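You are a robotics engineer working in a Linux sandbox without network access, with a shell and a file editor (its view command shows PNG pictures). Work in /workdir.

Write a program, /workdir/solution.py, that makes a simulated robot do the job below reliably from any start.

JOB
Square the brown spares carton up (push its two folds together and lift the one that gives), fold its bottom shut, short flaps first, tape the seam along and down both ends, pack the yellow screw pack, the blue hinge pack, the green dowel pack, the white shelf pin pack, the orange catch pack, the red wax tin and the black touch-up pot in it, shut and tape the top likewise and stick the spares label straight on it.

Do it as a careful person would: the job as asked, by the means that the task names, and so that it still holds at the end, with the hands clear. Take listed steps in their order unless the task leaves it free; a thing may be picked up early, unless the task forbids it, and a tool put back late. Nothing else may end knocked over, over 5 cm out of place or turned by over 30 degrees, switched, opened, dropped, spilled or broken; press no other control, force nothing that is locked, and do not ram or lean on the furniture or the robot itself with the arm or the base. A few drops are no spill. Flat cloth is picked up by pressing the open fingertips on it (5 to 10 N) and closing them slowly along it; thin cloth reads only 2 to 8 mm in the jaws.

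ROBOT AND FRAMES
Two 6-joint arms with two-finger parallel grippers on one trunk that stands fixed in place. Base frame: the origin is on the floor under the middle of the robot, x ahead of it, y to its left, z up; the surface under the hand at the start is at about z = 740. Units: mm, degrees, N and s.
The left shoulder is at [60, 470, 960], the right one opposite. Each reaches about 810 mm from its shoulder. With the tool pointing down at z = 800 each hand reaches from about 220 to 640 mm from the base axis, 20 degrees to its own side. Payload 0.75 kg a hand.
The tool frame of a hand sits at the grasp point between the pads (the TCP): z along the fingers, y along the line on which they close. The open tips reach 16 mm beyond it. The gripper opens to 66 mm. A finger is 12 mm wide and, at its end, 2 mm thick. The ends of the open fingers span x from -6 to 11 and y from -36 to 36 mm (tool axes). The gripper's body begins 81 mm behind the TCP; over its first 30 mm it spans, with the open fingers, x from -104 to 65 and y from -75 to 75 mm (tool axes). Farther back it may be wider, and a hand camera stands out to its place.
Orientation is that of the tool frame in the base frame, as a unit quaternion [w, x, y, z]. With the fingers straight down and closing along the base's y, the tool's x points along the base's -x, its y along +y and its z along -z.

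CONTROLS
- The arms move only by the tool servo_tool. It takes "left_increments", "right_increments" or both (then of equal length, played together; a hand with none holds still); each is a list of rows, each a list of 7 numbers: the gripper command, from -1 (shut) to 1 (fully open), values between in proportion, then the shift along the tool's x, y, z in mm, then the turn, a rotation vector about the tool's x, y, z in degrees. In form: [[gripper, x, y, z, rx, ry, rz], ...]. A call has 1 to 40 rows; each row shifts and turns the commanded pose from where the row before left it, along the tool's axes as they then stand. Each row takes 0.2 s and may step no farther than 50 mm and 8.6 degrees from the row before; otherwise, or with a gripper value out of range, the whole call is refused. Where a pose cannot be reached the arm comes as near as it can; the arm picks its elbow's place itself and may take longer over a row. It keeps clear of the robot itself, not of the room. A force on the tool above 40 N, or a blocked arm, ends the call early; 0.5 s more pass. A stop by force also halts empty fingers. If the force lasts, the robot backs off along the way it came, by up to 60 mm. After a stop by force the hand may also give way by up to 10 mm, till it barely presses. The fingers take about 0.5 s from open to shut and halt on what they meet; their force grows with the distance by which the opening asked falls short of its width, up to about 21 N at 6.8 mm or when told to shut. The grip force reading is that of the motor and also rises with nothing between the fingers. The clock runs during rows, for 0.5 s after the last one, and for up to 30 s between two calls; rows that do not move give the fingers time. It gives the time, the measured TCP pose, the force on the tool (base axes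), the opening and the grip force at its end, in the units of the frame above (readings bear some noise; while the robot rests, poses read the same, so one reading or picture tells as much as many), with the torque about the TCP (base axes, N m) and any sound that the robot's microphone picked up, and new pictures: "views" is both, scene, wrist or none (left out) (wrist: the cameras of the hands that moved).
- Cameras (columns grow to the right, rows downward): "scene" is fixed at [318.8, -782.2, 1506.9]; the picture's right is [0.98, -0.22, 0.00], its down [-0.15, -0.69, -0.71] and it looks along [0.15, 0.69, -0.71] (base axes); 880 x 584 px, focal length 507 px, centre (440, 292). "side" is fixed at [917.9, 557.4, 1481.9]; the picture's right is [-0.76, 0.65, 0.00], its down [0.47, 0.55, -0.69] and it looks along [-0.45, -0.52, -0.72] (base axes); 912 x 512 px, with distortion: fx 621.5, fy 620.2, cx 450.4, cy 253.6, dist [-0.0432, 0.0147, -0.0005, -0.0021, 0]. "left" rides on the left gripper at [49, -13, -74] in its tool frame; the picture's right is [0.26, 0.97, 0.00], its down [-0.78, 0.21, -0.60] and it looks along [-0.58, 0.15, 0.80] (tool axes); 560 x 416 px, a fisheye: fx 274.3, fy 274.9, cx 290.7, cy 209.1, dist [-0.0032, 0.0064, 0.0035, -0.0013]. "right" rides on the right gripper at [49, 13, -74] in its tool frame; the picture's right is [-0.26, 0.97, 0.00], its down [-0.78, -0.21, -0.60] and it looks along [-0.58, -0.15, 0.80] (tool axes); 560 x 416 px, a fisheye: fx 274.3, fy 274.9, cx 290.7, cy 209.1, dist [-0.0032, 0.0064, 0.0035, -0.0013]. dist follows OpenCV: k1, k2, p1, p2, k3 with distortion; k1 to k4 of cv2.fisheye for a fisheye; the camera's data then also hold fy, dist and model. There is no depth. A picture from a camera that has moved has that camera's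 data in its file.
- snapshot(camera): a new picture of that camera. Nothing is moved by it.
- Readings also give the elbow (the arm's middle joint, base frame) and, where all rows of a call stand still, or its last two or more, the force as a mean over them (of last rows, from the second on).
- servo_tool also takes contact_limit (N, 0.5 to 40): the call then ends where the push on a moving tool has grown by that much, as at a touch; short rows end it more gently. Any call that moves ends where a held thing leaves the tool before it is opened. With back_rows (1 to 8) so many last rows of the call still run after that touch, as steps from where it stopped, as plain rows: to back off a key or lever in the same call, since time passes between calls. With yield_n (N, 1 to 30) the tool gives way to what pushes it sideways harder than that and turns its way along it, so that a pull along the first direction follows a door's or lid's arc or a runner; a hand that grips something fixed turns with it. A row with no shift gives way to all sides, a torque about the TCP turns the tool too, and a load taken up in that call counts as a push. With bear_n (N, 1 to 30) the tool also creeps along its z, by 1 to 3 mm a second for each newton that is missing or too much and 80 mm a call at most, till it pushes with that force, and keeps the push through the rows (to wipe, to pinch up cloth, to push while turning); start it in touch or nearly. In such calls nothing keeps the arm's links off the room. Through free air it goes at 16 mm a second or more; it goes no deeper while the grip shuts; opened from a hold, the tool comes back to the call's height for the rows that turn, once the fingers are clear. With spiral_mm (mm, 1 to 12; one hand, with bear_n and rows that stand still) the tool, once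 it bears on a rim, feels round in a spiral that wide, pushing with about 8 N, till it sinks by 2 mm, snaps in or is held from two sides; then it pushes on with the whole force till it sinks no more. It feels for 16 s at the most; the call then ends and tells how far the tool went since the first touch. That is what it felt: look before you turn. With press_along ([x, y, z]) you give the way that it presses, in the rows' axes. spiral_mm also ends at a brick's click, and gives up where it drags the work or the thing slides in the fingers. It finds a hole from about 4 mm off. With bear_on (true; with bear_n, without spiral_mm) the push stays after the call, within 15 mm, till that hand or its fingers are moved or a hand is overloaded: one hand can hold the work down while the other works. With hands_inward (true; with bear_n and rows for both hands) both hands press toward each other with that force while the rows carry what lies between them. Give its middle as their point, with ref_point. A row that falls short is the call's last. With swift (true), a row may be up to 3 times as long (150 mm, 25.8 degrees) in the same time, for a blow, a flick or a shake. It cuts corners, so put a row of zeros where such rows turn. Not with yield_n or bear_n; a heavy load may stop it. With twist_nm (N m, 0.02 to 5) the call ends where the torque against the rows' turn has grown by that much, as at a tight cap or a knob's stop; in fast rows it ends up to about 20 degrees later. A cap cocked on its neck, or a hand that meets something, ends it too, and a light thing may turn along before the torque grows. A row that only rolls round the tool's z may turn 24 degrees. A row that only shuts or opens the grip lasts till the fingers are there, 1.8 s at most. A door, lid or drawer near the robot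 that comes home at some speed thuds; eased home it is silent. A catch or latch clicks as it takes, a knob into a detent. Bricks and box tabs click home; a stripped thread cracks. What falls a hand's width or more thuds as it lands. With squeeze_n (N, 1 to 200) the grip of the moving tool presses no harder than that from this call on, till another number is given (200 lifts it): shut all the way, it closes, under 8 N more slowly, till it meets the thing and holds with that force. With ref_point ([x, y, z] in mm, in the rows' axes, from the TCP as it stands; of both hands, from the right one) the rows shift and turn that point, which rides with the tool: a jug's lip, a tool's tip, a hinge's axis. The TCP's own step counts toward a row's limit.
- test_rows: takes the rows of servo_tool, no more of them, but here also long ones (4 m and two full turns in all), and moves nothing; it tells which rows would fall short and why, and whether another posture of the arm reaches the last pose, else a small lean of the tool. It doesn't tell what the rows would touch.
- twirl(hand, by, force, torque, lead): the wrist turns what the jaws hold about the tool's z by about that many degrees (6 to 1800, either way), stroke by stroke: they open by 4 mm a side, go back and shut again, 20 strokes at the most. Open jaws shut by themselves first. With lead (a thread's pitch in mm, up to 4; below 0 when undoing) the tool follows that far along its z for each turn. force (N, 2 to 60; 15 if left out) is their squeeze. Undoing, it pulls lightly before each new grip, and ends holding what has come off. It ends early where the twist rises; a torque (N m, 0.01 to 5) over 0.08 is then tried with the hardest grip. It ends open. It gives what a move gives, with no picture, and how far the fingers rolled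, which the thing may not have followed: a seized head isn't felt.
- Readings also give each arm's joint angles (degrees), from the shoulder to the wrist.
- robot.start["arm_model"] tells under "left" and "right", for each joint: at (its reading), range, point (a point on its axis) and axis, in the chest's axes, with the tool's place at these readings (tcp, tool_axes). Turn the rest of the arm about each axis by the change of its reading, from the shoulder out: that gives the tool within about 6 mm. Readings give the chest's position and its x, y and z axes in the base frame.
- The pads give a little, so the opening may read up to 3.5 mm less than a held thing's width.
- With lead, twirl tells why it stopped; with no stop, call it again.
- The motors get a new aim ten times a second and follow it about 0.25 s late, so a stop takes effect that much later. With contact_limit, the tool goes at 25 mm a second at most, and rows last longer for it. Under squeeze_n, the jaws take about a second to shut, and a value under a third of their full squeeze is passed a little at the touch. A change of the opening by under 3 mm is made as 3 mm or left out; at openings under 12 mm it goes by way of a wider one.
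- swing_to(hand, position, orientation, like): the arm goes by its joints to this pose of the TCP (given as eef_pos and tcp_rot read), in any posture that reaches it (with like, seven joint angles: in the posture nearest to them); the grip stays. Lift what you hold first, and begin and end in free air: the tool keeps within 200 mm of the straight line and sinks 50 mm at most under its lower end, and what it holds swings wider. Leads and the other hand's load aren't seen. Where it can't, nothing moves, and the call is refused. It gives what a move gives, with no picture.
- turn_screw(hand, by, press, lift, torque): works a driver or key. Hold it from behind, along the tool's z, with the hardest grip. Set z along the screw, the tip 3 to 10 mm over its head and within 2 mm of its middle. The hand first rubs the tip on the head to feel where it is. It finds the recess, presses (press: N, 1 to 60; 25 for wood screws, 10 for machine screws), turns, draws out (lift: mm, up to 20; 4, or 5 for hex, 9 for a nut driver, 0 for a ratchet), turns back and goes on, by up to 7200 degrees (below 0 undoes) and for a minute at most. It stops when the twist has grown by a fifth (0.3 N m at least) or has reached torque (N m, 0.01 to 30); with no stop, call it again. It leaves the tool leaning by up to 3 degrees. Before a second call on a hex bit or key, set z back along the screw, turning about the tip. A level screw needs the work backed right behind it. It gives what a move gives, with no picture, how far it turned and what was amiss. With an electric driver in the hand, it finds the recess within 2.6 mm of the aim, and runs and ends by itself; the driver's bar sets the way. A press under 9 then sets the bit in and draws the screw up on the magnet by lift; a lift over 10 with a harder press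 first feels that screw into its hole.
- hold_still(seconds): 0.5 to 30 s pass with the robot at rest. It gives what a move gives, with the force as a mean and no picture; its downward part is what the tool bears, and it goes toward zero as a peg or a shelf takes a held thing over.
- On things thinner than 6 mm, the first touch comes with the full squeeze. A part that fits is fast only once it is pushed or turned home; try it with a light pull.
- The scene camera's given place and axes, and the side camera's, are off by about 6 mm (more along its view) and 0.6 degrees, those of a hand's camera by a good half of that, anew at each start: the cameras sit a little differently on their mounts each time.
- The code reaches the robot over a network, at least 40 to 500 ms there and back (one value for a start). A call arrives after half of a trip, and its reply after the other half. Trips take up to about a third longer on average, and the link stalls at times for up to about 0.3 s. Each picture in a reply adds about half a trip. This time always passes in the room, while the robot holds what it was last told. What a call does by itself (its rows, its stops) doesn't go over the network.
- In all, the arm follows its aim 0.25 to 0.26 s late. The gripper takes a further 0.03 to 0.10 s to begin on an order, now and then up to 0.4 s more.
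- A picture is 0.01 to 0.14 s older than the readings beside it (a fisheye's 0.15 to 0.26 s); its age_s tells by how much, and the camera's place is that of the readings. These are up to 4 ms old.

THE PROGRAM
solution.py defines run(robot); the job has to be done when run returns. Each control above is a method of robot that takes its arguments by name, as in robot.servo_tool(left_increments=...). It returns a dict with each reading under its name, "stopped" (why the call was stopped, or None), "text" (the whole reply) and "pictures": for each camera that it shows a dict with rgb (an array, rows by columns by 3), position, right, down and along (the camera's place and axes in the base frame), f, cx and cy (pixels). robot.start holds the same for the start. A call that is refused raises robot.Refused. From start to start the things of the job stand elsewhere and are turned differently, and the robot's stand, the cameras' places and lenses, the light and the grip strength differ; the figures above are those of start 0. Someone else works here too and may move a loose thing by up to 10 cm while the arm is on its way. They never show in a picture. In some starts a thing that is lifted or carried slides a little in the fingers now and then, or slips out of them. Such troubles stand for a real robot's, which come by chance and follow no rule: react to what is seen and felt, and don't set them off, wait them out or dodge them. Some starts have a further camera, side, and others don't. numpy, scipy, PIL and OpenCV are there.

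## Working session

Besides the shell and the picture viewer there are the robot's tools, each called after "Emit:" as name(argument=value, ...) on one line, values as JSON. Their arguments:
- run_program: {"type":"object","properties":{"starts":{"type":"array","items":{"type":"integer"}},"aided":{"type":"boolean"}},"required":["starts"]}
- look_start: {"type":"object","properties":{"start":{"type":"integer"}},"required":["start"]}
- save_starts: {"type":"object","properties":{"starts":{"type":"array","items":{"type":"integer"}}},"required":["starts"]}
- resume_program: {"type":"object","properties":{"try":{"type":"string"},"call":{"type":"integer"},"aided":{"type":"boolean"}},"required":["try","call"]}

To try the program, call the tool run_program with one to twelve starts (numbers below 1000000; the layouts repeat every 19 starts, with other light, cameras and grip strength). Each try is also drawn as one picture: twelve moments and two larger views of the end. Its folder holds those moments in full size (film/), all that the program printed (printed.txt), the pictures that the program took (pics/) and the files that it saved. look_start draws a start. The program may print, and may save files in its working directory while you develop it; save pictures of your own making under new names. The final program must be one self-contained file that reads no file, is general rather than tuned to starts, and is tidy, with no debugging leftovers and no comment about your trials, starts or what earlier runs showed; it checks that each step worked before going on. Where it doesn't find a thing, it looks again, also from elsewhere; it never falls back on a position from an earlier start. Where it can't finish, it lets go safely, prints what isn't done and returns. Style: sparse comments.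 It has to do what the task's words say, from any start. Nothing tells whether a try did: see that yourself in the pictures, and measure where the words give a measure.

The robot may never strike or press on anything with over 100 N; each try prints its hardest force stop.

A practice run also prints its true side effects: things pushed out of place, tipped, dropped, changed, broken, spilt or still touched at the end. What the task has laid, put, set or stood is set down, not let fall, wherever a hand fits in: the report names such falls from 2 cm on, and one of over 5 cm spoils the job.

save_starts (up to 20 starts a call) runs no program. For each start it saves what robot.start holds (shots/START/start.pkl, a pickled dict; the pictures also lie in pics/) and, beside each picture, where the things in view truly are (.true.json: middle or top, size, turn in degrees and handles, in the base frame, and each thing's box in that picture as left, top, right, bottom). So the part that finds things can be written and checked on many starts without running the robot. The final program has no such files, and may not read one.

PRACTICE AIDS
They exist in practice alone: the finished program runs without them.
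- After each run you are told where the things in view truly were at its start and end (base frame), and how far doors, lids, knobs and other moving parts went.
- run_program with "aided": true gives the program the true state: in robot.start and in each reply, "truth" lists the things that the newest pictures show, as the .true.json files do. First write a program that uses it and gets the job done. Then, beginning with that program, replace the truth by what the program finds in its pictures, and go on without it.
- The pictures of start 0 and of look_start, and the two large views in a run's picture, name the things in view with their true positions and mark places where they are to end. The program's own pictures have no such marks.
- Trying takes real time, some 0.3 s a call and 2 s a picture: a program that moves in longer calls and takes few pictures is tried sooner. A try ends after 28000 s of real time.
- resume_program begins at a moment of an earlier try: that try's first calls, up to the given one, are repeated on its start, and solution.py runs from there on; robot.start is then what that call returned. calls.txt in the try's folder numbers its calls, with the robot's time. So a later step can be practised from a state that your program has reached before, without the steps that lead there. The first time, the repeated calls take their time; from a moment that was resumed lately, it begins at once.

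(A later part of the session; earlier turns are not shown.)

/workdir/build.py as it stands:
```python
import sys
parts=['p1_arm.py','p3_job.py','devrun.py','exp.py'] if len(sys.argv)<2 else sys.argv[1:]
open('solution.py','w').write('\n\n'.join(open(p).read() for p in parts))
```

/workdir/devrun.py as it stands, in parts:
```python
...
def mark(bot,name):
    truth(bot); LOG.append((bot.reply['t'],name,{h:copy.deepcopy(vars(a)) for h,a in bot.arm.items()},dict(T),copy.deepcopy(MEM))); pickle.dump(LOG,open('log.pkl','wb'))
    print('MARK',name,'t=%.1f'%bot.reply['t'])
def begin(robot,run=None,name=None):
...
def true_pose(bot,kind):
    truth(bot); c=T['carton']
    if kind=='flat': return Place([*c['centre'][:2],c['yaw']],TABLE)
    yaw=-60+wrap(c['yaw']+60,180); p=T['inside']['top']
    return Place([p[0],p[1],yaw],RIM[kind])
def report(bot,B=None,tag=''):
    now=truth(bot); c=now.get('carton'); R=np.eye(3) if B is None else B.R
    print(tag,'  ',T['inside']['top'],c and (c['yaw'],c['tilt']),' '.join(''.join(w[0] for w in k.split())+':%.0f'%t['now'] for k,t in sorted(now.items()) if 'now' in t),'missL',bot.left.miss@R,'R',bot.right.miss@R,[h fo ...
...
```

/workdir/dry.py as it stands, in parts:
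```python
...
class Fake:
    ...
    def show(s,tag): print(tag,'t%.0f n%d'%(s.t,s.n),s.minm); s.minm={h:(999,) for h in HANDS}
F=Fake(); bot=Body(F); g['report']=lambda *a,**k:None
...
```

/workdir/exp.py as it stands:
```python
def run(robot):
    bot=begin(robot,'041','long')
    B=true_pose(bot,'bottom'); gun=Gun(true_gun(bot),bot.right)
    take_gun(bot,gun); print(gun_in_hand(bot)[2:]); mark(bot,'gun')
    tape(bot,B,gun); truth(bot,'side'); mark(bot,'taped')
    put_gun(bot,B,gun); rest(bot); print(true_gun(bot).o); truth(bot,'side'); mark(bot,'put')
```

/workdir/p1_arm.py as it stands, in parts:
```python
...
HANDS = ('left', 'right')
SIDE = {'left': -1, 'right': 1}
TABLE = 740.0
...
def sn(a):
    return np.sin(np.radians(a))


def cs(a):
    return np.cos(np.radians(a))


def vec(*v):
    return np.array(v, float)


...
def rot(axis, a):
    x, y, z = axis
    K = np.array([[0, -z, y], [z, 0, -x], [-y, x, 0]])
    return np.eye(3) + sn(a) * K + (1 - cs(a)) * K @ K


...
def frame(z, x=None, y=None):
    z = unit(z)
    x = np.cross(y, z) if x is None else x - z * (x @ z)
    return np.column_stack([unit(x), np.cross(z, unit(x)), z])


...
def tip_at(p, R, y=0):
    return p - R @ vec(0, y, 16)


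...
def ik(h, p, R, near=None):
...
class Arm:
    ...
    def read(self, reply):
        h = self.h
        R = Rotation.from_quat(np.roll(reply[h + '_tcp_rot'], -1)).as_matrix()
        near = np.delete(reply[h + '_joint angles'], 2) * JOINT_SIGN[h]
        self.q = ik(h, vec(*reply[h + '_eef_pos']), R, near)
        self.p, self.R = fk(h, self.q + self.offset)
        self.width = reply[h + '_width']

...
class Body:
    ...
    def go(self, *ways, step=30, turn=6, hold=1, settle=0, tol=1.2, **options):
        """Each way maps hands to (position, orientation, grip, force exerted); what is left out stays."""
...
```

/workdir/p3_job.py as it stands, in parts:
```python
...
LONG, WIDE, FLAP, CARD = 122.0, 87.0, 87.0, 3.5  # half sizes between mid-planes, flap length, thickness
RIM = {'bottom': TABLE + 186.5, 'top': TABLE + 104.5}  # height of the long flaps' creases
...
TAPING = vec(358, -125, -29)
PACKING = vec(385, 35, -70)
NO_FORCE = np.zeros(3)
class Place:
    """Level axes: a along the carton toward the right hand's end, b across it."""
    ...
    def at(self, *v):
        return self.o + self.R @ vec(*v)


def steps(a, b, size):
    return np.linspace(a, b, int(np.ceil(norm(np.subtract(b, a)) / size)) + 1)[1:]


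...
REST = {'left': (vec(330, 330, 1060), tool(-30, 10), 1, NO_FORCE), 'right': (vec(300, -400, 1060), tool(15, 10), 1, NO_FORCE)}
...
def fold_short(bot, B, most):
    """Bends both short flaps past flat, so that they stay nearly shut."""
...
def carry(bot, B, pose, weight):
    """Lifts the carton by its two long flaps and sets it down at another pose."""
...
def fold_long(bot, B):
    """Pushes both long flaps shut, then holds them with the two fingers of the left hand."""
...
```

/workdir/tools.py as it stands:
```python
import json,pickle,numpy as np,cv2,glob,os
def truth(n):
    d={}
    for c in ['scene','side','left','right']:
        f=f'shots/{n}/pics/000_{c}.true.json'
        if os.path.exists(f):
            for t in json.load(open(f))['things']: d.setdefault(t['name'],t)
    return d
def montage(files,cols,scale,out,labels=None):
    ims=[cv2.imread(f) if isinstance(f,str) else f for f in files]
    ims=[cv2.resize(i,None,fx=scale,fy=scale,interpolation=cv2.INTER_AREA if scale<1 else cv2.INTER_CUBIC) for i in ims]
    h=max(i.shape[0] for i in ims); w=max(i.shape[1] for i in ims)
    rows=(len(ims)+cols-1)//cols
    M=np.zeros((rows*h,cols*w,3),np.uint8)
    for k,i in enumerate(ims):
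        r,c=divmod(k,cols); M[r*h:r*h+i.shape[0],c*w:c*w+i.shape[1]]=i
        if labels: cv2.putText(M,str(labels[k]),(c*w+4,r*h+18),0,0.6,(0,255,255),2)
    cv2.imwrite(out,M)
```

Emit:
resume_program(try="runs/041_start0", call=79, aided=true)

```text
start 0: the program ran to its end; ended at 408 s after 92 calls; force stops 0; side effects: none; picture: runs/046_start0/film.png
truly, at the start (base frame, mm): brown spares carton middle [405.0, 20.0, 742.0], turned -95.0 degrees; yellow screw pack middle [386.0, 237.0, 766.0], turned -67.0 degrees; brown spares carton inside top [361.0, 23.0, 828.0], turned -95.0 degrees; blue hinge pack middle [354.0, 331.0, 762.0], turned -74.0 degrees; green dowel pack middle [462.0, 262.0, 769.0], turned -76.0 degrees; white shelf pin pack middle [430.0, 357.0, 764.0], turned -65.0 degrees; orange catch pack middle [538.0, 287.0, 763.0], turned -69.0 degrees; red wax tin middle [511.0, 384.0, 761.0], turned -71.0 degrees; black touch-up pot middle [612.0, 317.0, 769.0], turned -71.0 degrees; spares label middle [436.0, -502.0, 824.0], turned -90.0 degrees; brown spares carton back bottom flap middle [297.0, -141.0, 752.0], turned to 0.0 degrees (shut 90.0, open 0.0); brown spares carton back wall middle [390.0, -150.0, 752.0], turned to 178.0 degrees (shut 90.0, open 0.0); brown spares carton front bottom flap middle [312.0, 28.0, 742.0], turned to 0.0 degrees (shut 90.0, open 0.0); brown spares carton right bottom flap middle [297.0, -177.0, 745.0], turned to -0.0 degrees (shut 90.0, open 0.0); brown spares carton left bottom flap middle [319.0, 62.0, 749.0], turned to 0.0 degrees (shut 90.0, open 0.0); brown spares carton right wall middle [387.0, -185.0, 745.0], turned to 2.0 degrees (shut 90.0, open 0.0)
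truly, at the end (base frame, mm): brown spares carton middle [322.0, -199.0, 876.0], turned -32.0 degrees; yellow screw pack middle [387.0, 241.0, 766.0], turned -68.0 degrees; brown spares carton inside top [367.0, -125.0, 921.0], turned -32.0 degrees; blue hinge pack middle [354.0, 332.0, 762.0], turned -75.0 degrees; green dowel pack middle [462.0, 262.0, 769.0], turned -77.0 degrees; white shelf pin pack middle [430.0, 357.0, 764.0], turned -66.0 degrees; orange catch pack middle [538.0, 287.0, 763.0], turned -70.0 degrees; red wax tin middle [511.0, 384.0, 761.0], turned -72.0 degrees; black touch-up pot middle [612.0, 318.0, 769.0], turned -72.0 degrees; spares label middle [436.0, -502.0, 824.0], turned -90.0 degrees; brown spares carton front bottom flap middle [344.0, -162.0, 927.0], turned to 90.2 degrees (shut 90.0, open 0.0); brown spares carton right bottom flap middle [435.0, -167.0, 923.0], turned to 90.0 degrees (shut 90.0, open 0.0); brown spares carton right wall middle [471.0, -189.0, 876.0], turned to 89.7 degrees (shut 90.0, open 0.0); red carton tape gun middle [441.0, -363.0, 778.0], turned 2.0 degrees; label feeder middle [462.0, -502.0, 786.0], turned -90.0 degrees; brown spares carton left bottom flap middle [301.0, -84.0, 923.0], turned to 90.0 degrees (shut 90.0, open 0.0)
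truly, parts that move: brown spares carton back bottom flap turns from 90 (shut) to 0 (open) degrees: 0 at the start, 0 to 90.3 on the way, 90.3 at the end; brown spares carton back wall turns from 90 (shut) to 0 (open) degrees: 178 at the start, 90.2 to 178 on the way, 90.3 at the end; brown spares carton front bottom flap turns from 90 (shut) to 0 (open) degrees: 0 at the start, 0 to 90.3 on the way, 90.2 at the end; brown spares carton right bottom flap turns from 90 (shut) to 0 (open) degrees: -0 at the start, -0 to 90.1 on the way, 90 at the end; brown spares carton left bottom flap turns from 90 (shut) to 0 (open) degrees: 0 at the start, 0 to 90.1 on the way, 90 at the end; brown spares carton right wall turns from 90 (shut) to 0 (open) degrees: 2 at the start, 2 to 89.7 on the way, 89.7 at the end; brown spares carton left wall turns from 90 (shut) to 0 (open) degrees: 89.8 at the start, 89.7 to 89.8 on the way, 89.7 at the end; brown spares carton left top flap turns from 90 (shut) to 0 (open) degrees: 0 at the start, 0 to 0 on the way, 0 at the end
'rip']
  roller [76.1 16.1 18.1] lam -2 oop 3 phi 30 tw 0 [-13.5   2.  -10.8] w 21.8 miss [-14.1   3.5   4.4] []
  roller [69.  11.7 14.8] lam -3 oop 2 phi 31 tw -0 [-13.2   1.4  -9.2] w 21.8 miss [-10.    3.4  -0.1] ['rip']
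  roller [59.  10.4 14.4] lam -4 oop 2 phi 31 tw -1 [-14.    1.   -9.7] w 21.8 miss [-7.   1.8  0. ] ['rip']
  roller [37.7  9.2 14.3] lam -8 oop 2 phi 31 tw -0 [-13.6   1.2  -9.7] w 21.8 miss [-8.6  2.3 -1.5] ['rip']
  roller [-10.9   9.8  14.3] lam -8 oop 2 phi 31 tw -0 [-13.3   1.9  -9.7] w 21.8 miss [-6.5  2.7 -1.9] ['rip']
MARK half t=293.4
  roller [-72.6   7.5  14.9] lam -9 oop 1 phi 31 tw -1 [-13.5   0.8  -8.5] w 21.8 miss [-7.1  0.8 -1.7] ['rip', 'rip']
  roller [-114.8    7.6   13.9] lam -9 oop 1 phi 31 tw -1 [-13.1   0.4  -8.9] w 21.8 miss [-9.6  0.8 -3. ] ['rip']
MARK end t=312.7
  roller [-124.9    2.3    8. ] lam 4 oop 0 phi 33 tw -6 [-14.6  -0.4  -8.2] w 23.0 miss [-10.9  -0.4  -2.3] []
  roller [-135.5   -1.4   -5. ] lam 21 oop -1 phi 33 tw -7 [-14.4  -1.6  -7.1] w 23.4 miss [-12.9  -2.   -2.4] ['rip']
  roller [-133.6   -1.6  -26.8] lam 44 oop -0 phi 34 tw -7 [-14.8  -0.6  -5.7] w 23.7 miss [-14.9  -4.6  -4.1] ['rip']
  roller [-167.8   -2.7  -43.8] lam 39 oop -1 phi 34 tw -7 [-14.1  -1.3  -5.9] w 23.4 miss [-8.1 -2.2 -5.2] []
  roller [-171.8   -4.2  -37. ] lam 41 oop -2 phi 34 tw -7 [-14.   -0.9  -5.5] w 23.4 miss [-6.  -1.3 -4.6] []
  roller [-143.2   -1.9  -18.2] lam 48 oop -2 phi 34 tw -7 [-14.4  -0.9  -6.2] w 23.4 miss [ 5.1  2.6 -3.2] []
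  roller [-135.9   -4.2  -14.9] lam 52 oop -2 phi 34 tw -7 [-14.2  -1.1  -5. ] w 23.4 miss [ 1.7  0.2 -2.2] ['rip']
  roller [-134.8   -0.9  -34.1] lam 52 oop -1 phi 34 tw -7 [-14.8  -0.6  -6.1] w 23.5 miss [ 0.1  0.5 -3.4] ['rip']
  roller [-135.8   -1.1  -51.7] lam 52 oop -1 phi 34 tw -7 [-14.   -1.   -6.2] w 23.5 miss [ 1.1 -0.2 -0. ] ['rip']
  roller [-135.1   -2.   -67.1] lam 52 oop -1 phi 34 tw -7 [-14.2  -0.   -6.7] w 23.5 miss [ 0.6 -0.2  0.7] []
MARK down t=347.1
  roller [-135.9   -1.4  -63.8] lam 44 oop -1 phi 34 tw -8 [-14.2  -0.8  -5.4] w 23.7 miss [-5.2 -0.9 -1.6] []
  roller [-140.2    0.7  -59.8] lam 34 oop -0 phi 34 tw -7 [-14.4  -0.5  -6.5] w 23.7 miss [-10.   -1.8   3.4] ['snap']
  roller [-175.8    0.6  -63.1] lam 27 oop -1 phi 34 tw -7 [-15.   -1.7  -5.8] w 23.4 miss [-1.3  0.8 -0.5] []
    [367.0, -125.0, 921.0] (-32.0, 90) bbf:90 bw:90 fbf:90 lbf:90 rbf:90 missL [ 1.  -2.4  6.5] R [-1.3  0.8 -0.5] []
MARK taped t=371.6
[ 348. -383.  778.]
MARK put t=406.1
```

```bash
cd /workdir; cat runs/046_start0/printed.txt | head -24| cut -c1-170
```

```text
(np.float64(-0.7581326865667766), np.float64(32.91295870295148), array([-10. ,  -1.1,  -4.5]))
MARK gun t=246.4
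  roller [166.   -0.1 -64. ] lam 4 oop 0 phi 33 tw -0 [-11.    1.3 -10.4] w 21.8 miss [ 0.2 -0.2  0.3] []
  roller [150.    2.6 -66. ] lam 4 oop 0 phi 33 tw -0 [-10.4   1.4  -9.8] w 21.8 miss [-0.8  0.9 -0.2] []
MARK wall t=263.9
  roller [138.6   9.1 -64. ] lam 5 oop 3 phi 30 tw 7 [-12.2   2.9 -10.4] w 23.0 miss [ 4.2 -3.1  4.5] []
  roller [136.8   8.6 -64.9] lam 4 oop 2 phi 30 tw 6 [-12.3   2.1 -10. ] w 23.2 miss [ 8.5 -2.8  3.4] []
  roller [135.7   8.8 -53. ] lam 5 oop 3 phi 30 tw 6 [-11.6   2.3 -10. ] w 23.4 miss [ 9.6 -3.6  0.7] []
  roller [137.2   7.3 -38.3] lam 7 oop 2 phi 31 tw 7 [-11.5   3.1 -10. ] w 23.4 miss [ 8.3 -3.7  1.5] ['rip']
  roller [136.6   9.3  -5.2] lam 8 oop 3 phi 30 tw 7 [-11.8   2.7  -9.8] w 23.4 miss [ 6.5 -5.   6.9] ['rip']
  roller [78.6 15.  15.5] lam -1 oop 3 phi 31 tw -1 [-13.1   1.2  -9.6] w 21.9 miss [-14.2   1.8  11.9] ['rip']
  roller [76.1 16.1 18.1] lam -2 oop 3 phi 30 tw 0 [-13.5   2.  -10.8] w 21.8 miss [-14.1   3.5   4.4] []
  roller [69.  11.7 14.8] lam -3 oop 2 phi 31 tw -0 [-13.2   1.4  -9.2] w 21.8 miss [-10.    3.4  -0.1] ['rip']
  roller [59.  10.4 14.4] lam -4 oop 2 phi 31 tw -1 [-14.    1.   -9.7] w 21.8 miss [-7.   1.8  0. ] ['rip']
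  roller [37.7  9.2 14.3] lam -8 oop 2 phi 31 tw -0 [-13.6   1.2  -9.7] w 21.8 miss [-8.6  2.3 -1.5] ['rip']
  roller [-10.9   9.8  14.3] lam -8 oop 2 phi 31 tw -0 [-13.3   1.9  -9.7] w 21.8 miss [-6.5  2.7 -1.9] ['rip']
MARK half t=293.4
  roller [-72.6   7.5  14.9] lam -9 oop 1 phi 31 tw -1 [-13.5   0.8  -8.5] w 21.8 miss [-7.1  0.8 -1.7] ['rip', 'rip']
  roller [-114.8    7.6   13.9] lam -9 oop 1 phi 31 tw -1 [-13.1   0.4  -8.9] w 21.8 miss [-9.6  0.8 -3. ] ['rip']
MARK end t=312.7
  roller [-124.9    2.3    8. ] lam 4 oop 0 phi 33 tw -6 [-14.6  -0.4  -8.2] w 23.0 miss [-10.9  -0.4  -2.3] []
  roller [-135.5   -1.4   -5. ] lam 21 oop -1 phi 33 tw -7 [-14.4  -1.6  -7.1] w 23.4 miss [-12.9  -2.   -2.4] ['rip']
  roller [-133.6   -1.6  -26.8] lam 44 oop -0 phi 34 tw -7 [-14.8  -0.6  -5.7] w 23.7 miss [-14.9  -4.6  -4.1] ['rip']
  roller [-167.8   -2.7  -43.8] lam 39 oop -1 phi 34 tw -7 [-14.1  -1.3  -5.9] w 23.4 miss [-8.1 -2.2 -5.2] []
```

```bash
cd /workdir; ls runs/046_start0/pics | grep -c scene.png; python - <<'E'
from tools import *
d='runs/046_start0/pics/'
sc=sorted(glob.glob(d+'*_scene.png')); sd=sorted(glob.glob(d+'*_side.png'))
a=cv2.imread(sc[-1])[150:400,280:530]; b=cv2.imread(sd[-1])[20:270,380:630]
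montage([a,b],2,3,'v/a.png')
E
```

```text
42
```

View /workdir/v/a.png

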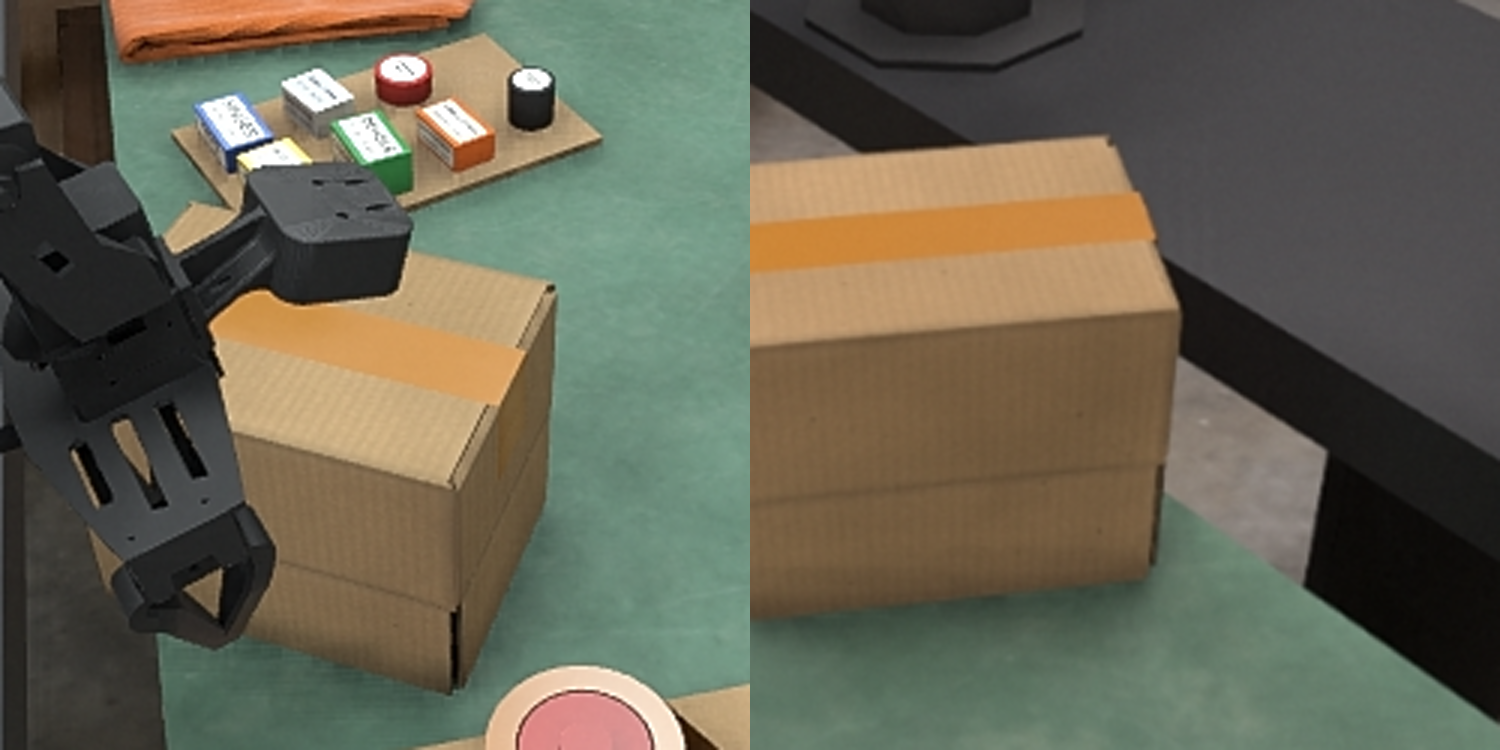

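```bash
cd /workdir
python - <<'E'
s=open('p3_job.py').read()
s+='''

def turn_over(bot, B):
    """Holds the taped carton between the fingertips of both hands and rolls it onto its bottom."""
    def squeeze(x, y, z, yaw, pitch, left, right, force=8, out=0):
        Rc, way = rot(Z, yaw) @ rot(X, -pitch), {}
        for h, tilt in zip(HANDS, (left, right)):
            n, w = -SIDE[h] * Rc[:, 0], Rc[:, 2]
            R = frame(n * cs(tilt) - w * sn(tilt), x=n * sn(tilt) + w * cs(tilt))
            way[h] = (tip_at(vec(x, y, z) - n * (LONG + 2 + 7 * abs(sn(tilt)) + out - force / 4), R), R, 1, n * force + Z * force / 12)
        return way
    x, y, z = B.at(0, 0, -60)
    keys = np.array([[x, y, z, B.yaw, 0, 40, 50], [x, y, z + 30, B.yaw, 0, 40, 50], [400, 0, 910, -90, 0, 15, 15],
                     [400, 0, 910, -90, 90, 0, 0], [400, 0, 900, -90, 180, -25, -25],
                     [*PACKING[:2], 850, PACKING[2], 180, -35, -35], [*PACKING[:2], TABLE + 60, PACKING[2], 180, -35, -35]])
    bot.go(squeeze(x, y, z + 130, *keys[0, 3:], 0, 35))
    bot.go(squeeze(*keys[0], 0, 25), squeeze(*keys[0], 0, 6), step=15, settle=1)
    bot.go(squeeze(*keys[0], 0), squeeze(*keys[0]), step=3)
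    for a, b in zip(keys, keys[1:]):
        bot.go(*(squeeze(*k) for k in steps(a, b, 10)), step=10, turn=4)
        report(bot)
    bot.go(squeeze(*keys[-1], 0), squeeze(*keys[-1], 0, 25), step=6)
    bot.go(squeeze(*PACKING[:2], 960, *keys[-1, 3:], 0, 45))
'''
open('p3_job.py','w').write(s)
E
cat > d1.py <<'E'
g['report']=lambda *a:print(bot.left.q.round(),bot.right.q.round())
bot.go(REST); F.show('')
turn_over(bot,Place([368,-124,-32],RIM['bottom'])); F.show('turn')
E
python build.py; python dry.py d1.py
```

```text
 t3 n1 {'left': (42, array([-25.,  -1.,  96.,   0.,  84., -22.]), array([ 387.,  320., 1022.])), 'right': (39, array([53., 21., 71., -1., 87., 51.]), array([344., -72., 994.]))}Traceback (most recent call last):
  File "/workdir/dry.py", line 24, in <module>
    exec(open(sys.argv[1]).read())
    ~~~~^^^^^^^^^^^^^^^^^^^^^^^^^^
  File "<string>", line 3, in <module>
  File "solution.py", line 561, in turn_over
    bot.go(squeeze(x, y, z + 130, *keys[0, 3:], 0, 35))
    ~~~~~~^^^^^^^^^^^^^^^^^^^^^^^^^^^^^^^^^^^^^^^^^^^^^
  File "solution.py", line 233, in go
    plans = {h: self.arm[h].plan(*way.get(h, ())) for h in rows}
                ~~~~~~~~~~~~~~~~^^^^^^^^^^^^^^^^^
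  File "solution.py", line 185, in plan
    raise Stuck(f'the {self.h} hand cannot reach {np.round(p)}')
Stuck: the right hand cannot reach [ 516. -217. 1009.]
```

```bash
cd /workdir; cat > d0.py <<'E'
def sq(h,x,y,z,yaw,pitch,tilt,flip=1,out=0):
    Rc=rot(Z,yaw)@rot(X,-pitch); n,w=-SIDE[h]*Rc[:,0],Rc[:,2]
    R=frame(n*cs(tilt)-w*sn(tilt),x=flip*(n*sn(tilt)+w*cs(tilt))); p=tip_at(vec(x,y,z)-n*(128+out),R)
    return ik(h,p,R).round()
for flip in (1,-1):
  print('flip',flip)
  for k in [(360,-125,866,-30,0,40),(360,-125,866,-30,0,55),(360,-125,866,-30,0,70),(360,-125,1000,-30,0,70),(380,-60,900,-60,0,40),(400,0,910,-90,0,15),(400,0,910,-90,45,8),(400,0,910,-90,90,0),(400,0,910,-90,135,-12),(400,0,900,-90,180,-25),(385,35,805,-70,180,-35),(385,35,960,-70,180,-35)]:
    print(k,sq('left',*k,flip),sq('right',*k,flip))
E
python dry.py d0.py
```

```text
flip 1
(360, -125, 866, -30, 0, 40) [-84.  32.  94.  68.  42.  77.] [ 20.  61.  37.  39. 113.  55.]
(360, -125, 866, -30, 0, 55) [-80.  32.  85.  38.  45. 106.] [ 23.  50.  52.  28. 100.  52.]
(360, -125, 866, -30, 0, 70) [-76.  36.  73.  17.  58. 127.] [27. 42. 63. 17. 87. 55.]
(360, -125, 1000, -30, 0, 70) [-76.  32.  54.  14.  80. 133.] [ 27.  40.  40.  18. 110.  62.]
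(380, -60, 900, -60, 0, 40) [ -58.   10.  124. -156.    4.  -23.] [18. 35. 81. 49. 82. 63.]
(400, 0, 910, -90, 0, 15) [-21.  26. 117. -98.  65. -38.] [ 21.  26. 117.  98.  65.  38.]
(400, 0, 910, -90, 45, 8) [-20.  33. 112. -98.  78. -79.] [ 20.  33. 112.  98.  78.  79.]
(400, 0, 910, -90, 90, 0) [ -20.   35.  117. -108.   80. -117.] [ 20.  35. 117. 108.  80. 117.]
(400, 0, 910, -90, 135, -12) [ -23.   26.  124. -114.   67. -162.] [ 23.  26. 124. 114.  67. 162.]
(400, 0, 900, -90, 180, -25) [-23.  22. 116. -89.  56. 133.] [  23.   22.  116.   89.   56. -133.]
(385, 35, 805, -70, 180, -35) [ -34.   23.  139. -133.   41.  164.] [  27.   46.   86.   66.   63. -123.]
(385, 35, 960, -70, 180, -35) [-34.  -6. 133. -83.  29. 105.] [  27.   30.   81.   58.   73. -104.]
flip -1
(360, -125, 866, -30, 0, 40) [ -84.   32.   94.   68.   42. -103.] [  20.   61.   37.   39.  113. -125.]
(360, -125, 866, -30, 0, 55) [-80.  32.  85.  38.  45. -74.] [  23.   50.   52.   28.  100. -128.]
(360, -125, 866, -30, 0, 70) [-76.  36.  73.  17.  58. -53.] [  27.   42.   63.   17.   87. -125.]
(360, -125, 1000, -30, 0, 70) [-76.  32.  54.  14.  80. -47.] [  27.   40.   40.   18.  110. -118.]
(380, -60, 900, -60, 0, 40) [ -58.   10.  124. -156.    4.  157.] [  18.   35.   81.   49.   82. -117.]
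(400, 0, 910, -90, 0, 15) [-21.  26. 117. -98.  65. 142.] [  21.   26.  117.   98.   65. -142.]
(400, 0, 910, -90, 45, 8) [-20.  33. 112. -98.  78. 101.] [  20.   33.  112.   98.   78. -101.]
(400, 0, 910, -90, 90, 0) [ -20.   35.  117. -108.   80.   63.] [ 20.  35. 117. 108.  80. -63.]
(400, 0, 910, -90, 135, -12) [ -23.   26.  124. -114.   67.   18.] [ 23.  26. 124. 114.  67. -18.]
(400, 0, 900, -90, 180, -25) [-23.  22. 116. -89.  56. -47.] [ 23.  22. 116.  89.  56.  47.]
(385, 35, 805, -70, 180, -35) [ -34.   23.  139. -133.   41.  -16.] [27. 46. 86. 66. 63. 57.]
(385, 35, 960, -70, 180, -35) [-34.  -6. 133. -83.  29. -75.] [27. 30. 81. 58. 73. 76.]
```

```bash
cd /workdir; python - <<'E'
s=open('p3_job.py').read()
a=s.index("def turn_over")
s=s[:a]+'''def turn_over(bot, B):
    """Holds the taped carton between the fingertips of both hands and rolls it onto its bottom."""
    def squeeze(x, y, z, yaw, roll, tilt, force=8, out=0):
        Rc, way = rot(Z, yaw) @ rot(X, roll), {}
        for h in HANDS:
            n, w = -SIDE[h] * Rc[:, 0], Rc[:, 2]
            R = frame(n * cs(tilt) - w * sn(tilt), x=n * sn(tilt) + w * cs(tilt))
            p = vec(x, y, z) - n * (LONG + 2 + 7 * abs(sn(tilt)) + out - force / 4)
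            way[h] = (tip_at(p, R), R, 1, (n + Z / 12) * force)
        return way
    x, y, z = B.at(0, 0, -55)
    keys = np.array([[x, y, z, B.yaw, 0, 60], [x, y, z + 25, B.yaw, 0, 60], [400, 0, 910, -90, 0, 58], [400, 0, 915, -90, 0, 15],
                     [400, 0, 915, -90, 90, 0], [400, 0, 900, -90, 180, -25],
                     [*PACKING[:2], 850, PACKING[2], 180, -32], [*PACKING[:2], TABLE + 54, PACKING[2], 180, -32]])
    bot.go(squeeze(x, y, z + 110, B.yaw, 0, 75, 0, 15))
    bot.go(squeeze(*keys[0], 0, 18), squeeze(*keys[0], 0, 6), step=15, settle=1)
    bot.go(squeeze(*keys[0], 0), squeeze(*keys[0]), step=3)
    for a, b in zip(keys, keys[1:]):
        bot.go(*(squeeze(*k) for k in steps(a, b, 10)), step=10, turn=4)
        report(bot)
    bot.go(squeeze(*keys[-1], 0), squeeze(*keys[-1], 0, 22), step=6)
    bot.go(squeeze(*PACKING[:2], 960, PACKING[2], 180, -25, 0, 45))
'''
s=s.replace("PACKING = vec(385, 35, -70)","PACKING = vec(385, 30, -78)")
open('p3_job.py','w').write(s)
E
sed -i "s/F.show('turn')/F.show('turn'); rest(bot); F.show('rest')/" d1.py
python build.py; python dry.py d1.py
```

```text
 t3 n1 {'left': (42, array([-25.,  -1.,  96.,   0.,  84., -22.]), array([ 387.,  320., 1022.])), 'right': (39, array([53., 21., 71., -1., 87., 51.]), array([344., -72., 994.]))}
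[-75.  29.  80.  28.  50. 121.] [ 26.  45.  51.  26. 100.  56.]Traceback (most recent call last):
  File "/workdir/dry.py", line 24, in <module>
    exec(open(sys.argv[1]).read())
    ~~~~^^^^^^^^^^^^^^^^^^^^^^^^^^
  File "<string>", line 3, in <module>
  File "solution.py", line 566, in turn_over
    bot.go(*(squeeze(*k) for k in steps(a, b, 10)), step=10, turn=4)
    ~~~~~~^^^^^^^^^^^^^^^^^^^^^^^^^^^^^^^^^^^^^^^^^^^^^^^^^^^^^^^^^^
  File "solution.py", line 233, in go
    plans = {h: self.arm[h].plan(*way.get(h, ())) for h in rows}
                ~~~~~~~~~~~~~~~~^^^^^^^^^^^^^^^^^
  File "solution.py", line 185, in plan
    raise Stuck(f'the {self.h} hand cannot reach {np.round(p)}')
Stuck: the left hand cannot reach [313.  51. 917.]
```

```bash
cd /workdir; cat > d0.py <<'E'
def sq(h,x,y,z,yaw,pitch,tilt,flip=1,out=0):
    Rc=rot(Z,yaw)@rot(X,pitch); n,w=-SIDE[h]*Rc[:,0],Rc[:,2]
    R=frame(n*cs(tilt)-w*sn(tilt),x=flip*(n*sn(tilt)+w*cs(tilt))); p=tip_at(vec(x,y,z)-n*(128+out),R)
    return ik(h,p,R).round()
for k in np.linspace([368,-124,896,-32,0,60],[400,0,910,-90,0,58],8): print(k.round(),sq('left',*k),sq('right',*k))
for k in np.linspace([368,-124,896,-32,0,60],[420,-50,915,-90,0,62],8): print(k.round(),sq('left',*k),sq('right',*k))
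for t in (50,40,30,15): print(sq('left',420,-50,915,-90,0,t),sq('right',420,-50,915,-90,0,t))
E
python dry.py d0.py
```

```text
[ 368. -124.  896.  -32.    0.   60.] [-77.  30.  81.  27.  50. 121.] [24. 46. 52. 25. 99. 56.]
[ 373. -106.  898.  -40.    0.   60.] [-73.  23.  92.  24.  41. 132.] [23. 41. 61. 27. 92. 61.]
[377. -89. 900. -49.   0.  59.] [-67.  18. 100.  17.  34. 150.] [23. 37. 69. 29. 86. 67.]
[382. -71. 902. -57.   0.  59.] [-61.  14. 106.   4.  29. 173.] [24. 32. 76. 31. 79. 72.]
[386. -53. 904. -65.   0.  59.] [ -54.   12.  108.  -12.   29. -159.] [25. 28. 84. 33. 72. 79.]
[391. -35. 906. -73.   0.  59.] [ -46.   12.  108.  -25.   34. -135.] [27. 23. 90. 35. 64. 86.]
[395. -18. 908. -82.   0.  58.] [ -40.   14.  106.  -33.   41. -117.] [30. 20. 96. 36. 57. 94.]
[400.   0. 910. -90.   0.  58.] [ -34.   17.  101.  -35.   49. -103.] [ 34.  17. 101.  35.  49. 103.]
[ 368. -124.  896.  -32.    0.   60.] [-77.  30.  81.  27.  50. 121.] [24. 46. 52. 25. 99. 56.]
[ 375. -113.  899.  -40.    0.   60.] [-72.  24.  90.  23.  43. 134.] [22. 41. 61. 26. 93. 61.]
[ 383. -103.  901.  -49.    0.   61.] [-67.  21.  95.  15.  37. 152.] [22. 36. 69. 28. 86. 66.]
[390. -92. 904. -57.   0.  61.] [-61.  18.  98.   4.  35. 173.] [22. 31. 76. 29. 80. 71.]
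[398. -82. 907. -65.   0.  61.] [ -55.   18.   98.   -8.   36. -164.] [22. 27. 83. 30. 73. 78.]
[405. -71. 910. -73.   0.  61.] [ -49.   19.   96.  -18.   40. -144.] [23. 23. 90. 31. 67. 85.]
[413. -61. 912. -82.   0.  62.] [ -43.   21.   92.  -24.   47. -129.] [25. 19. 95. 31. 61. 93.]
[420. -50. 915. -90.   0.  62.] [ -39.   25.   85.  -27.   55. -116.] [ 28.  15. 100.  31.  55. 102.]
[-35.  23.  93. -45.  48. -99.] [ 23.  15. 106.  48.  52.  85.]
[-32.  23.  99. -63.  47. -81.] [ 19.  16. 110.  63.  54.  70.]
[-30.  24. 104. -80.  50. -63.] [ 16.  19. 113.  76.  59.  56.]
[ -27.   30.  108. -100.   61.  -44.] [ 13.  25. 116.  91.  70.  40.]
```

```bash
cd /workdir; python - <<'E'
s=open('p3_job.py').read()
s=s.replace("rot(Z, yaw) @ rot(X, roll), {}","rot(Z, yaw) @ rot(X, -roll), {}").replace("x=n * sn(tilt) + w * cs(tilt))","x=-n * sn(tilt) - w * cs(tilt))")
s=s.replace("B.at(0, 0, -55)","B.at(0, 0, -75)").replace("[*PACKING[:2], 850, PACKING[2], 180, -32], [*PACKING[:2], TABLE + 54, PACKING[2], 180, -32]","[*PACKING[:2], 860, PACKING[2], 180, -45], [*PACKING[:2], TABLE + 74, PACKING[2], 180, -45]")
s=s.replace("squeeze(x, y, z + 110,","squeeze(x, y, z + 125,").replace("960, PACKING[2], 180, -25, 0, 45","970, PACKING[2], 180, -55, 0, 45")
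open('p3_job.py','w').write(s)
E
python build.py; python dry.py d1.py
```

```text
 t3 n1 {'left': (42, array([-25.,  -1.,  96.,   0.,  84., -22.]), array([ 387.,  320., 1022.])), 'right': (39, array([53., 21., 71., -1., 87., 51.]), array([344., -72., 994.]))}
[-75.  30.  82.  29.  47. -61.] [  26.   46.   54.   26.   97. -125.]
[-36.  16.  99. -37.  49.  77.] [ 36.  15. 100.  36.  49. -76.]
[-24.  25. 116. -98.  65. 141.] [  24.   25.  116.   98.   65. -141.]
[ -24.   32.  116. -109.   80.   62.] [ 24.  32. 116. 109.  80. -62.]
[-26.  22. 114. -90.  57. -48.] [ 26.  22. 114.  90.  57.  48.]
[-34.  11. 127. -81.  31. -65.] [33. 30. 94. 58. 54. 73.]
[-34.  19. 128. -96.  32. -47.] [33. 35. 96. 62. 50. 66.]
turn t48 n14 {'left': (16, array([-57.,  12., 107.,  -4.,  26.,   7.]), array([320.,  42., 929.])), 'right': (19, array([  22.,   51.,   49.,   24.,   96., -128.]), array([ 504., -206.,  890.]))}
rest t54 n15 {'left': (43, array([ -30.,   -9.,  115.,  -33.,   53., -116.]), array([350., 206., 998.])), 'right': (45, array([ 16., -28., 116.,  -0.,  81.,   1.]), array([ 306., -391., 1066.]))}
```

```bash
cd /workdir; python - <<'E'
s=open('devrun.py').read()
s=s.replace("return Place([p[0],p[1],yaw],RIM[kind])","return Place([p[0],p[1],yaw],RIM[kind])")
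open('devrun.py','w').write(s)
E
cat > exp.py <<'E'
def run(robot):
    bot=begin(robot,'046','put')
    turn_over(bot,true_pose(bot,'bottom')); report(bot); mark(bot,'turned')
    fold_short(bot,true_pose(bot,'top'),105); report(bot); mark(bot,'short2')
    carry(bot,true_pose(bot,'top'),TAPING,1.3); report(bot); mark(bot,'carried2')
    fold_long(bot,true_pose(bot,'top')); report(bot); mark(bot,'long2')
E
cat > d1.py <<'E'
bot.go(REST); F.show('')
turn_over(bot,Place([368,-124,-32],RIM['bottom'])); F.show('turn')
fold_short(bot,Place(PACKING,RIM['top']),105); F.show('short')
carry(bot,Place(PACKING,RIM['top']),TAPING,1.3); F.show('carry')
fold_long(bot,Place(TAPING,RIM['top'])); F.show('long')
E
python build.py; python dry.py d1.py; tail -2 runs/046_start0/calls.txt
```

```text
 t3 n1 {'left': (42, array([-25.,  -1.,  96.,   0.,  84., -22.]), array([ 387.,  320., 1022.])), 'right': (39, array([53., 21., 71., -1., 87., 51.]), array([344., -72., 994.]))}
turn t48 n14 {'left': (16, array([-57.,  12., 107.,  -4.,  26.,   7.]), array([320.,  42., 929.])), 'right': (19, array([  22.,   51.,   49.,   24.,   96., -128.]), array([ 504., -206.,  890.]))}
short t75 n20 {'left': (29, array([ -46.,   26.,   99.,  -17.,   39., -136.]), array([373.,  95., 839.])), 'right': (30, array([ 46.,  40.,  74.,  20.,  56., 114.]), array([402., -36., 840.]))}
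carry t99 n29 {'left': (28, array([-48.,  21.,  89.,  -7.,  38.,  12.]), array([419.,  55., 949.])), 'right': (42, array([ 45.,  28.,  65.,  17.,  75., 114.]), array([407., -53., 999.]))}
long t138 n45 {'left': (19, array([-72.,  38.,  84.,  30.,  29., -46.]), array([289., -77., 842.])), 'right': (8, array([ 44.,   9., 125.,  28.,  18., -42.]), array([ 339., -157.,  864.]))}
170 407.1 s snapshot
171 407.6 s snapshot
```

```bash
cd /workdir; ls; wc -l *.py; cat exp.py; cat build.py
```

```text
__pycache__
ba.py
build.py
c2.py
cam.py
core.py
d0.py
d1.py
devrun.py
dry.py
exp.py
kin.py
lay.py
old
p1_arm.py
p3_job.py
pics
runs
sh.py
shots
show.py
solution.py
start0
tools.py
v
   58 ba.py
    3 build.py
   29 c2.py
   44 cam.py
  136 core.py
    7 d0.py
    5 d1.py
   43 devrun.py
   24 dry.py
    6 exp.py
   27 kin.py
   12 lay.py
  263 p1_arm.py
  304 p3_job.py
   11 sh.py
   12 show.py
  622 solution.py
   18 tools.py
 1624 total
def run(robot):
    bot=begin(robot,'046','put')
    turn_over(bot,true_pose(bot,'bottom')); report(bot); mark(bot,'turned')
    fold_short(bot,true_pose(bot,'top'),105); report(bot); mark(bot,'short2')
    carry(bot,true_pose(bot,'top'),TAPING,1.3); report(bot); mark(bot,'carried2')
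    fold_long(bot,true_pose(bot,'top')); report(bot); mark(bot,'long2')
import sys
parts=['p1_arm.py','p3_job.py','devrun.py','exp.py'] if len(sys.argv)<2 else sys.argv[1:]
open('solution.py','w').write('\n\n'.join(open(p).read() for p in parts))
```

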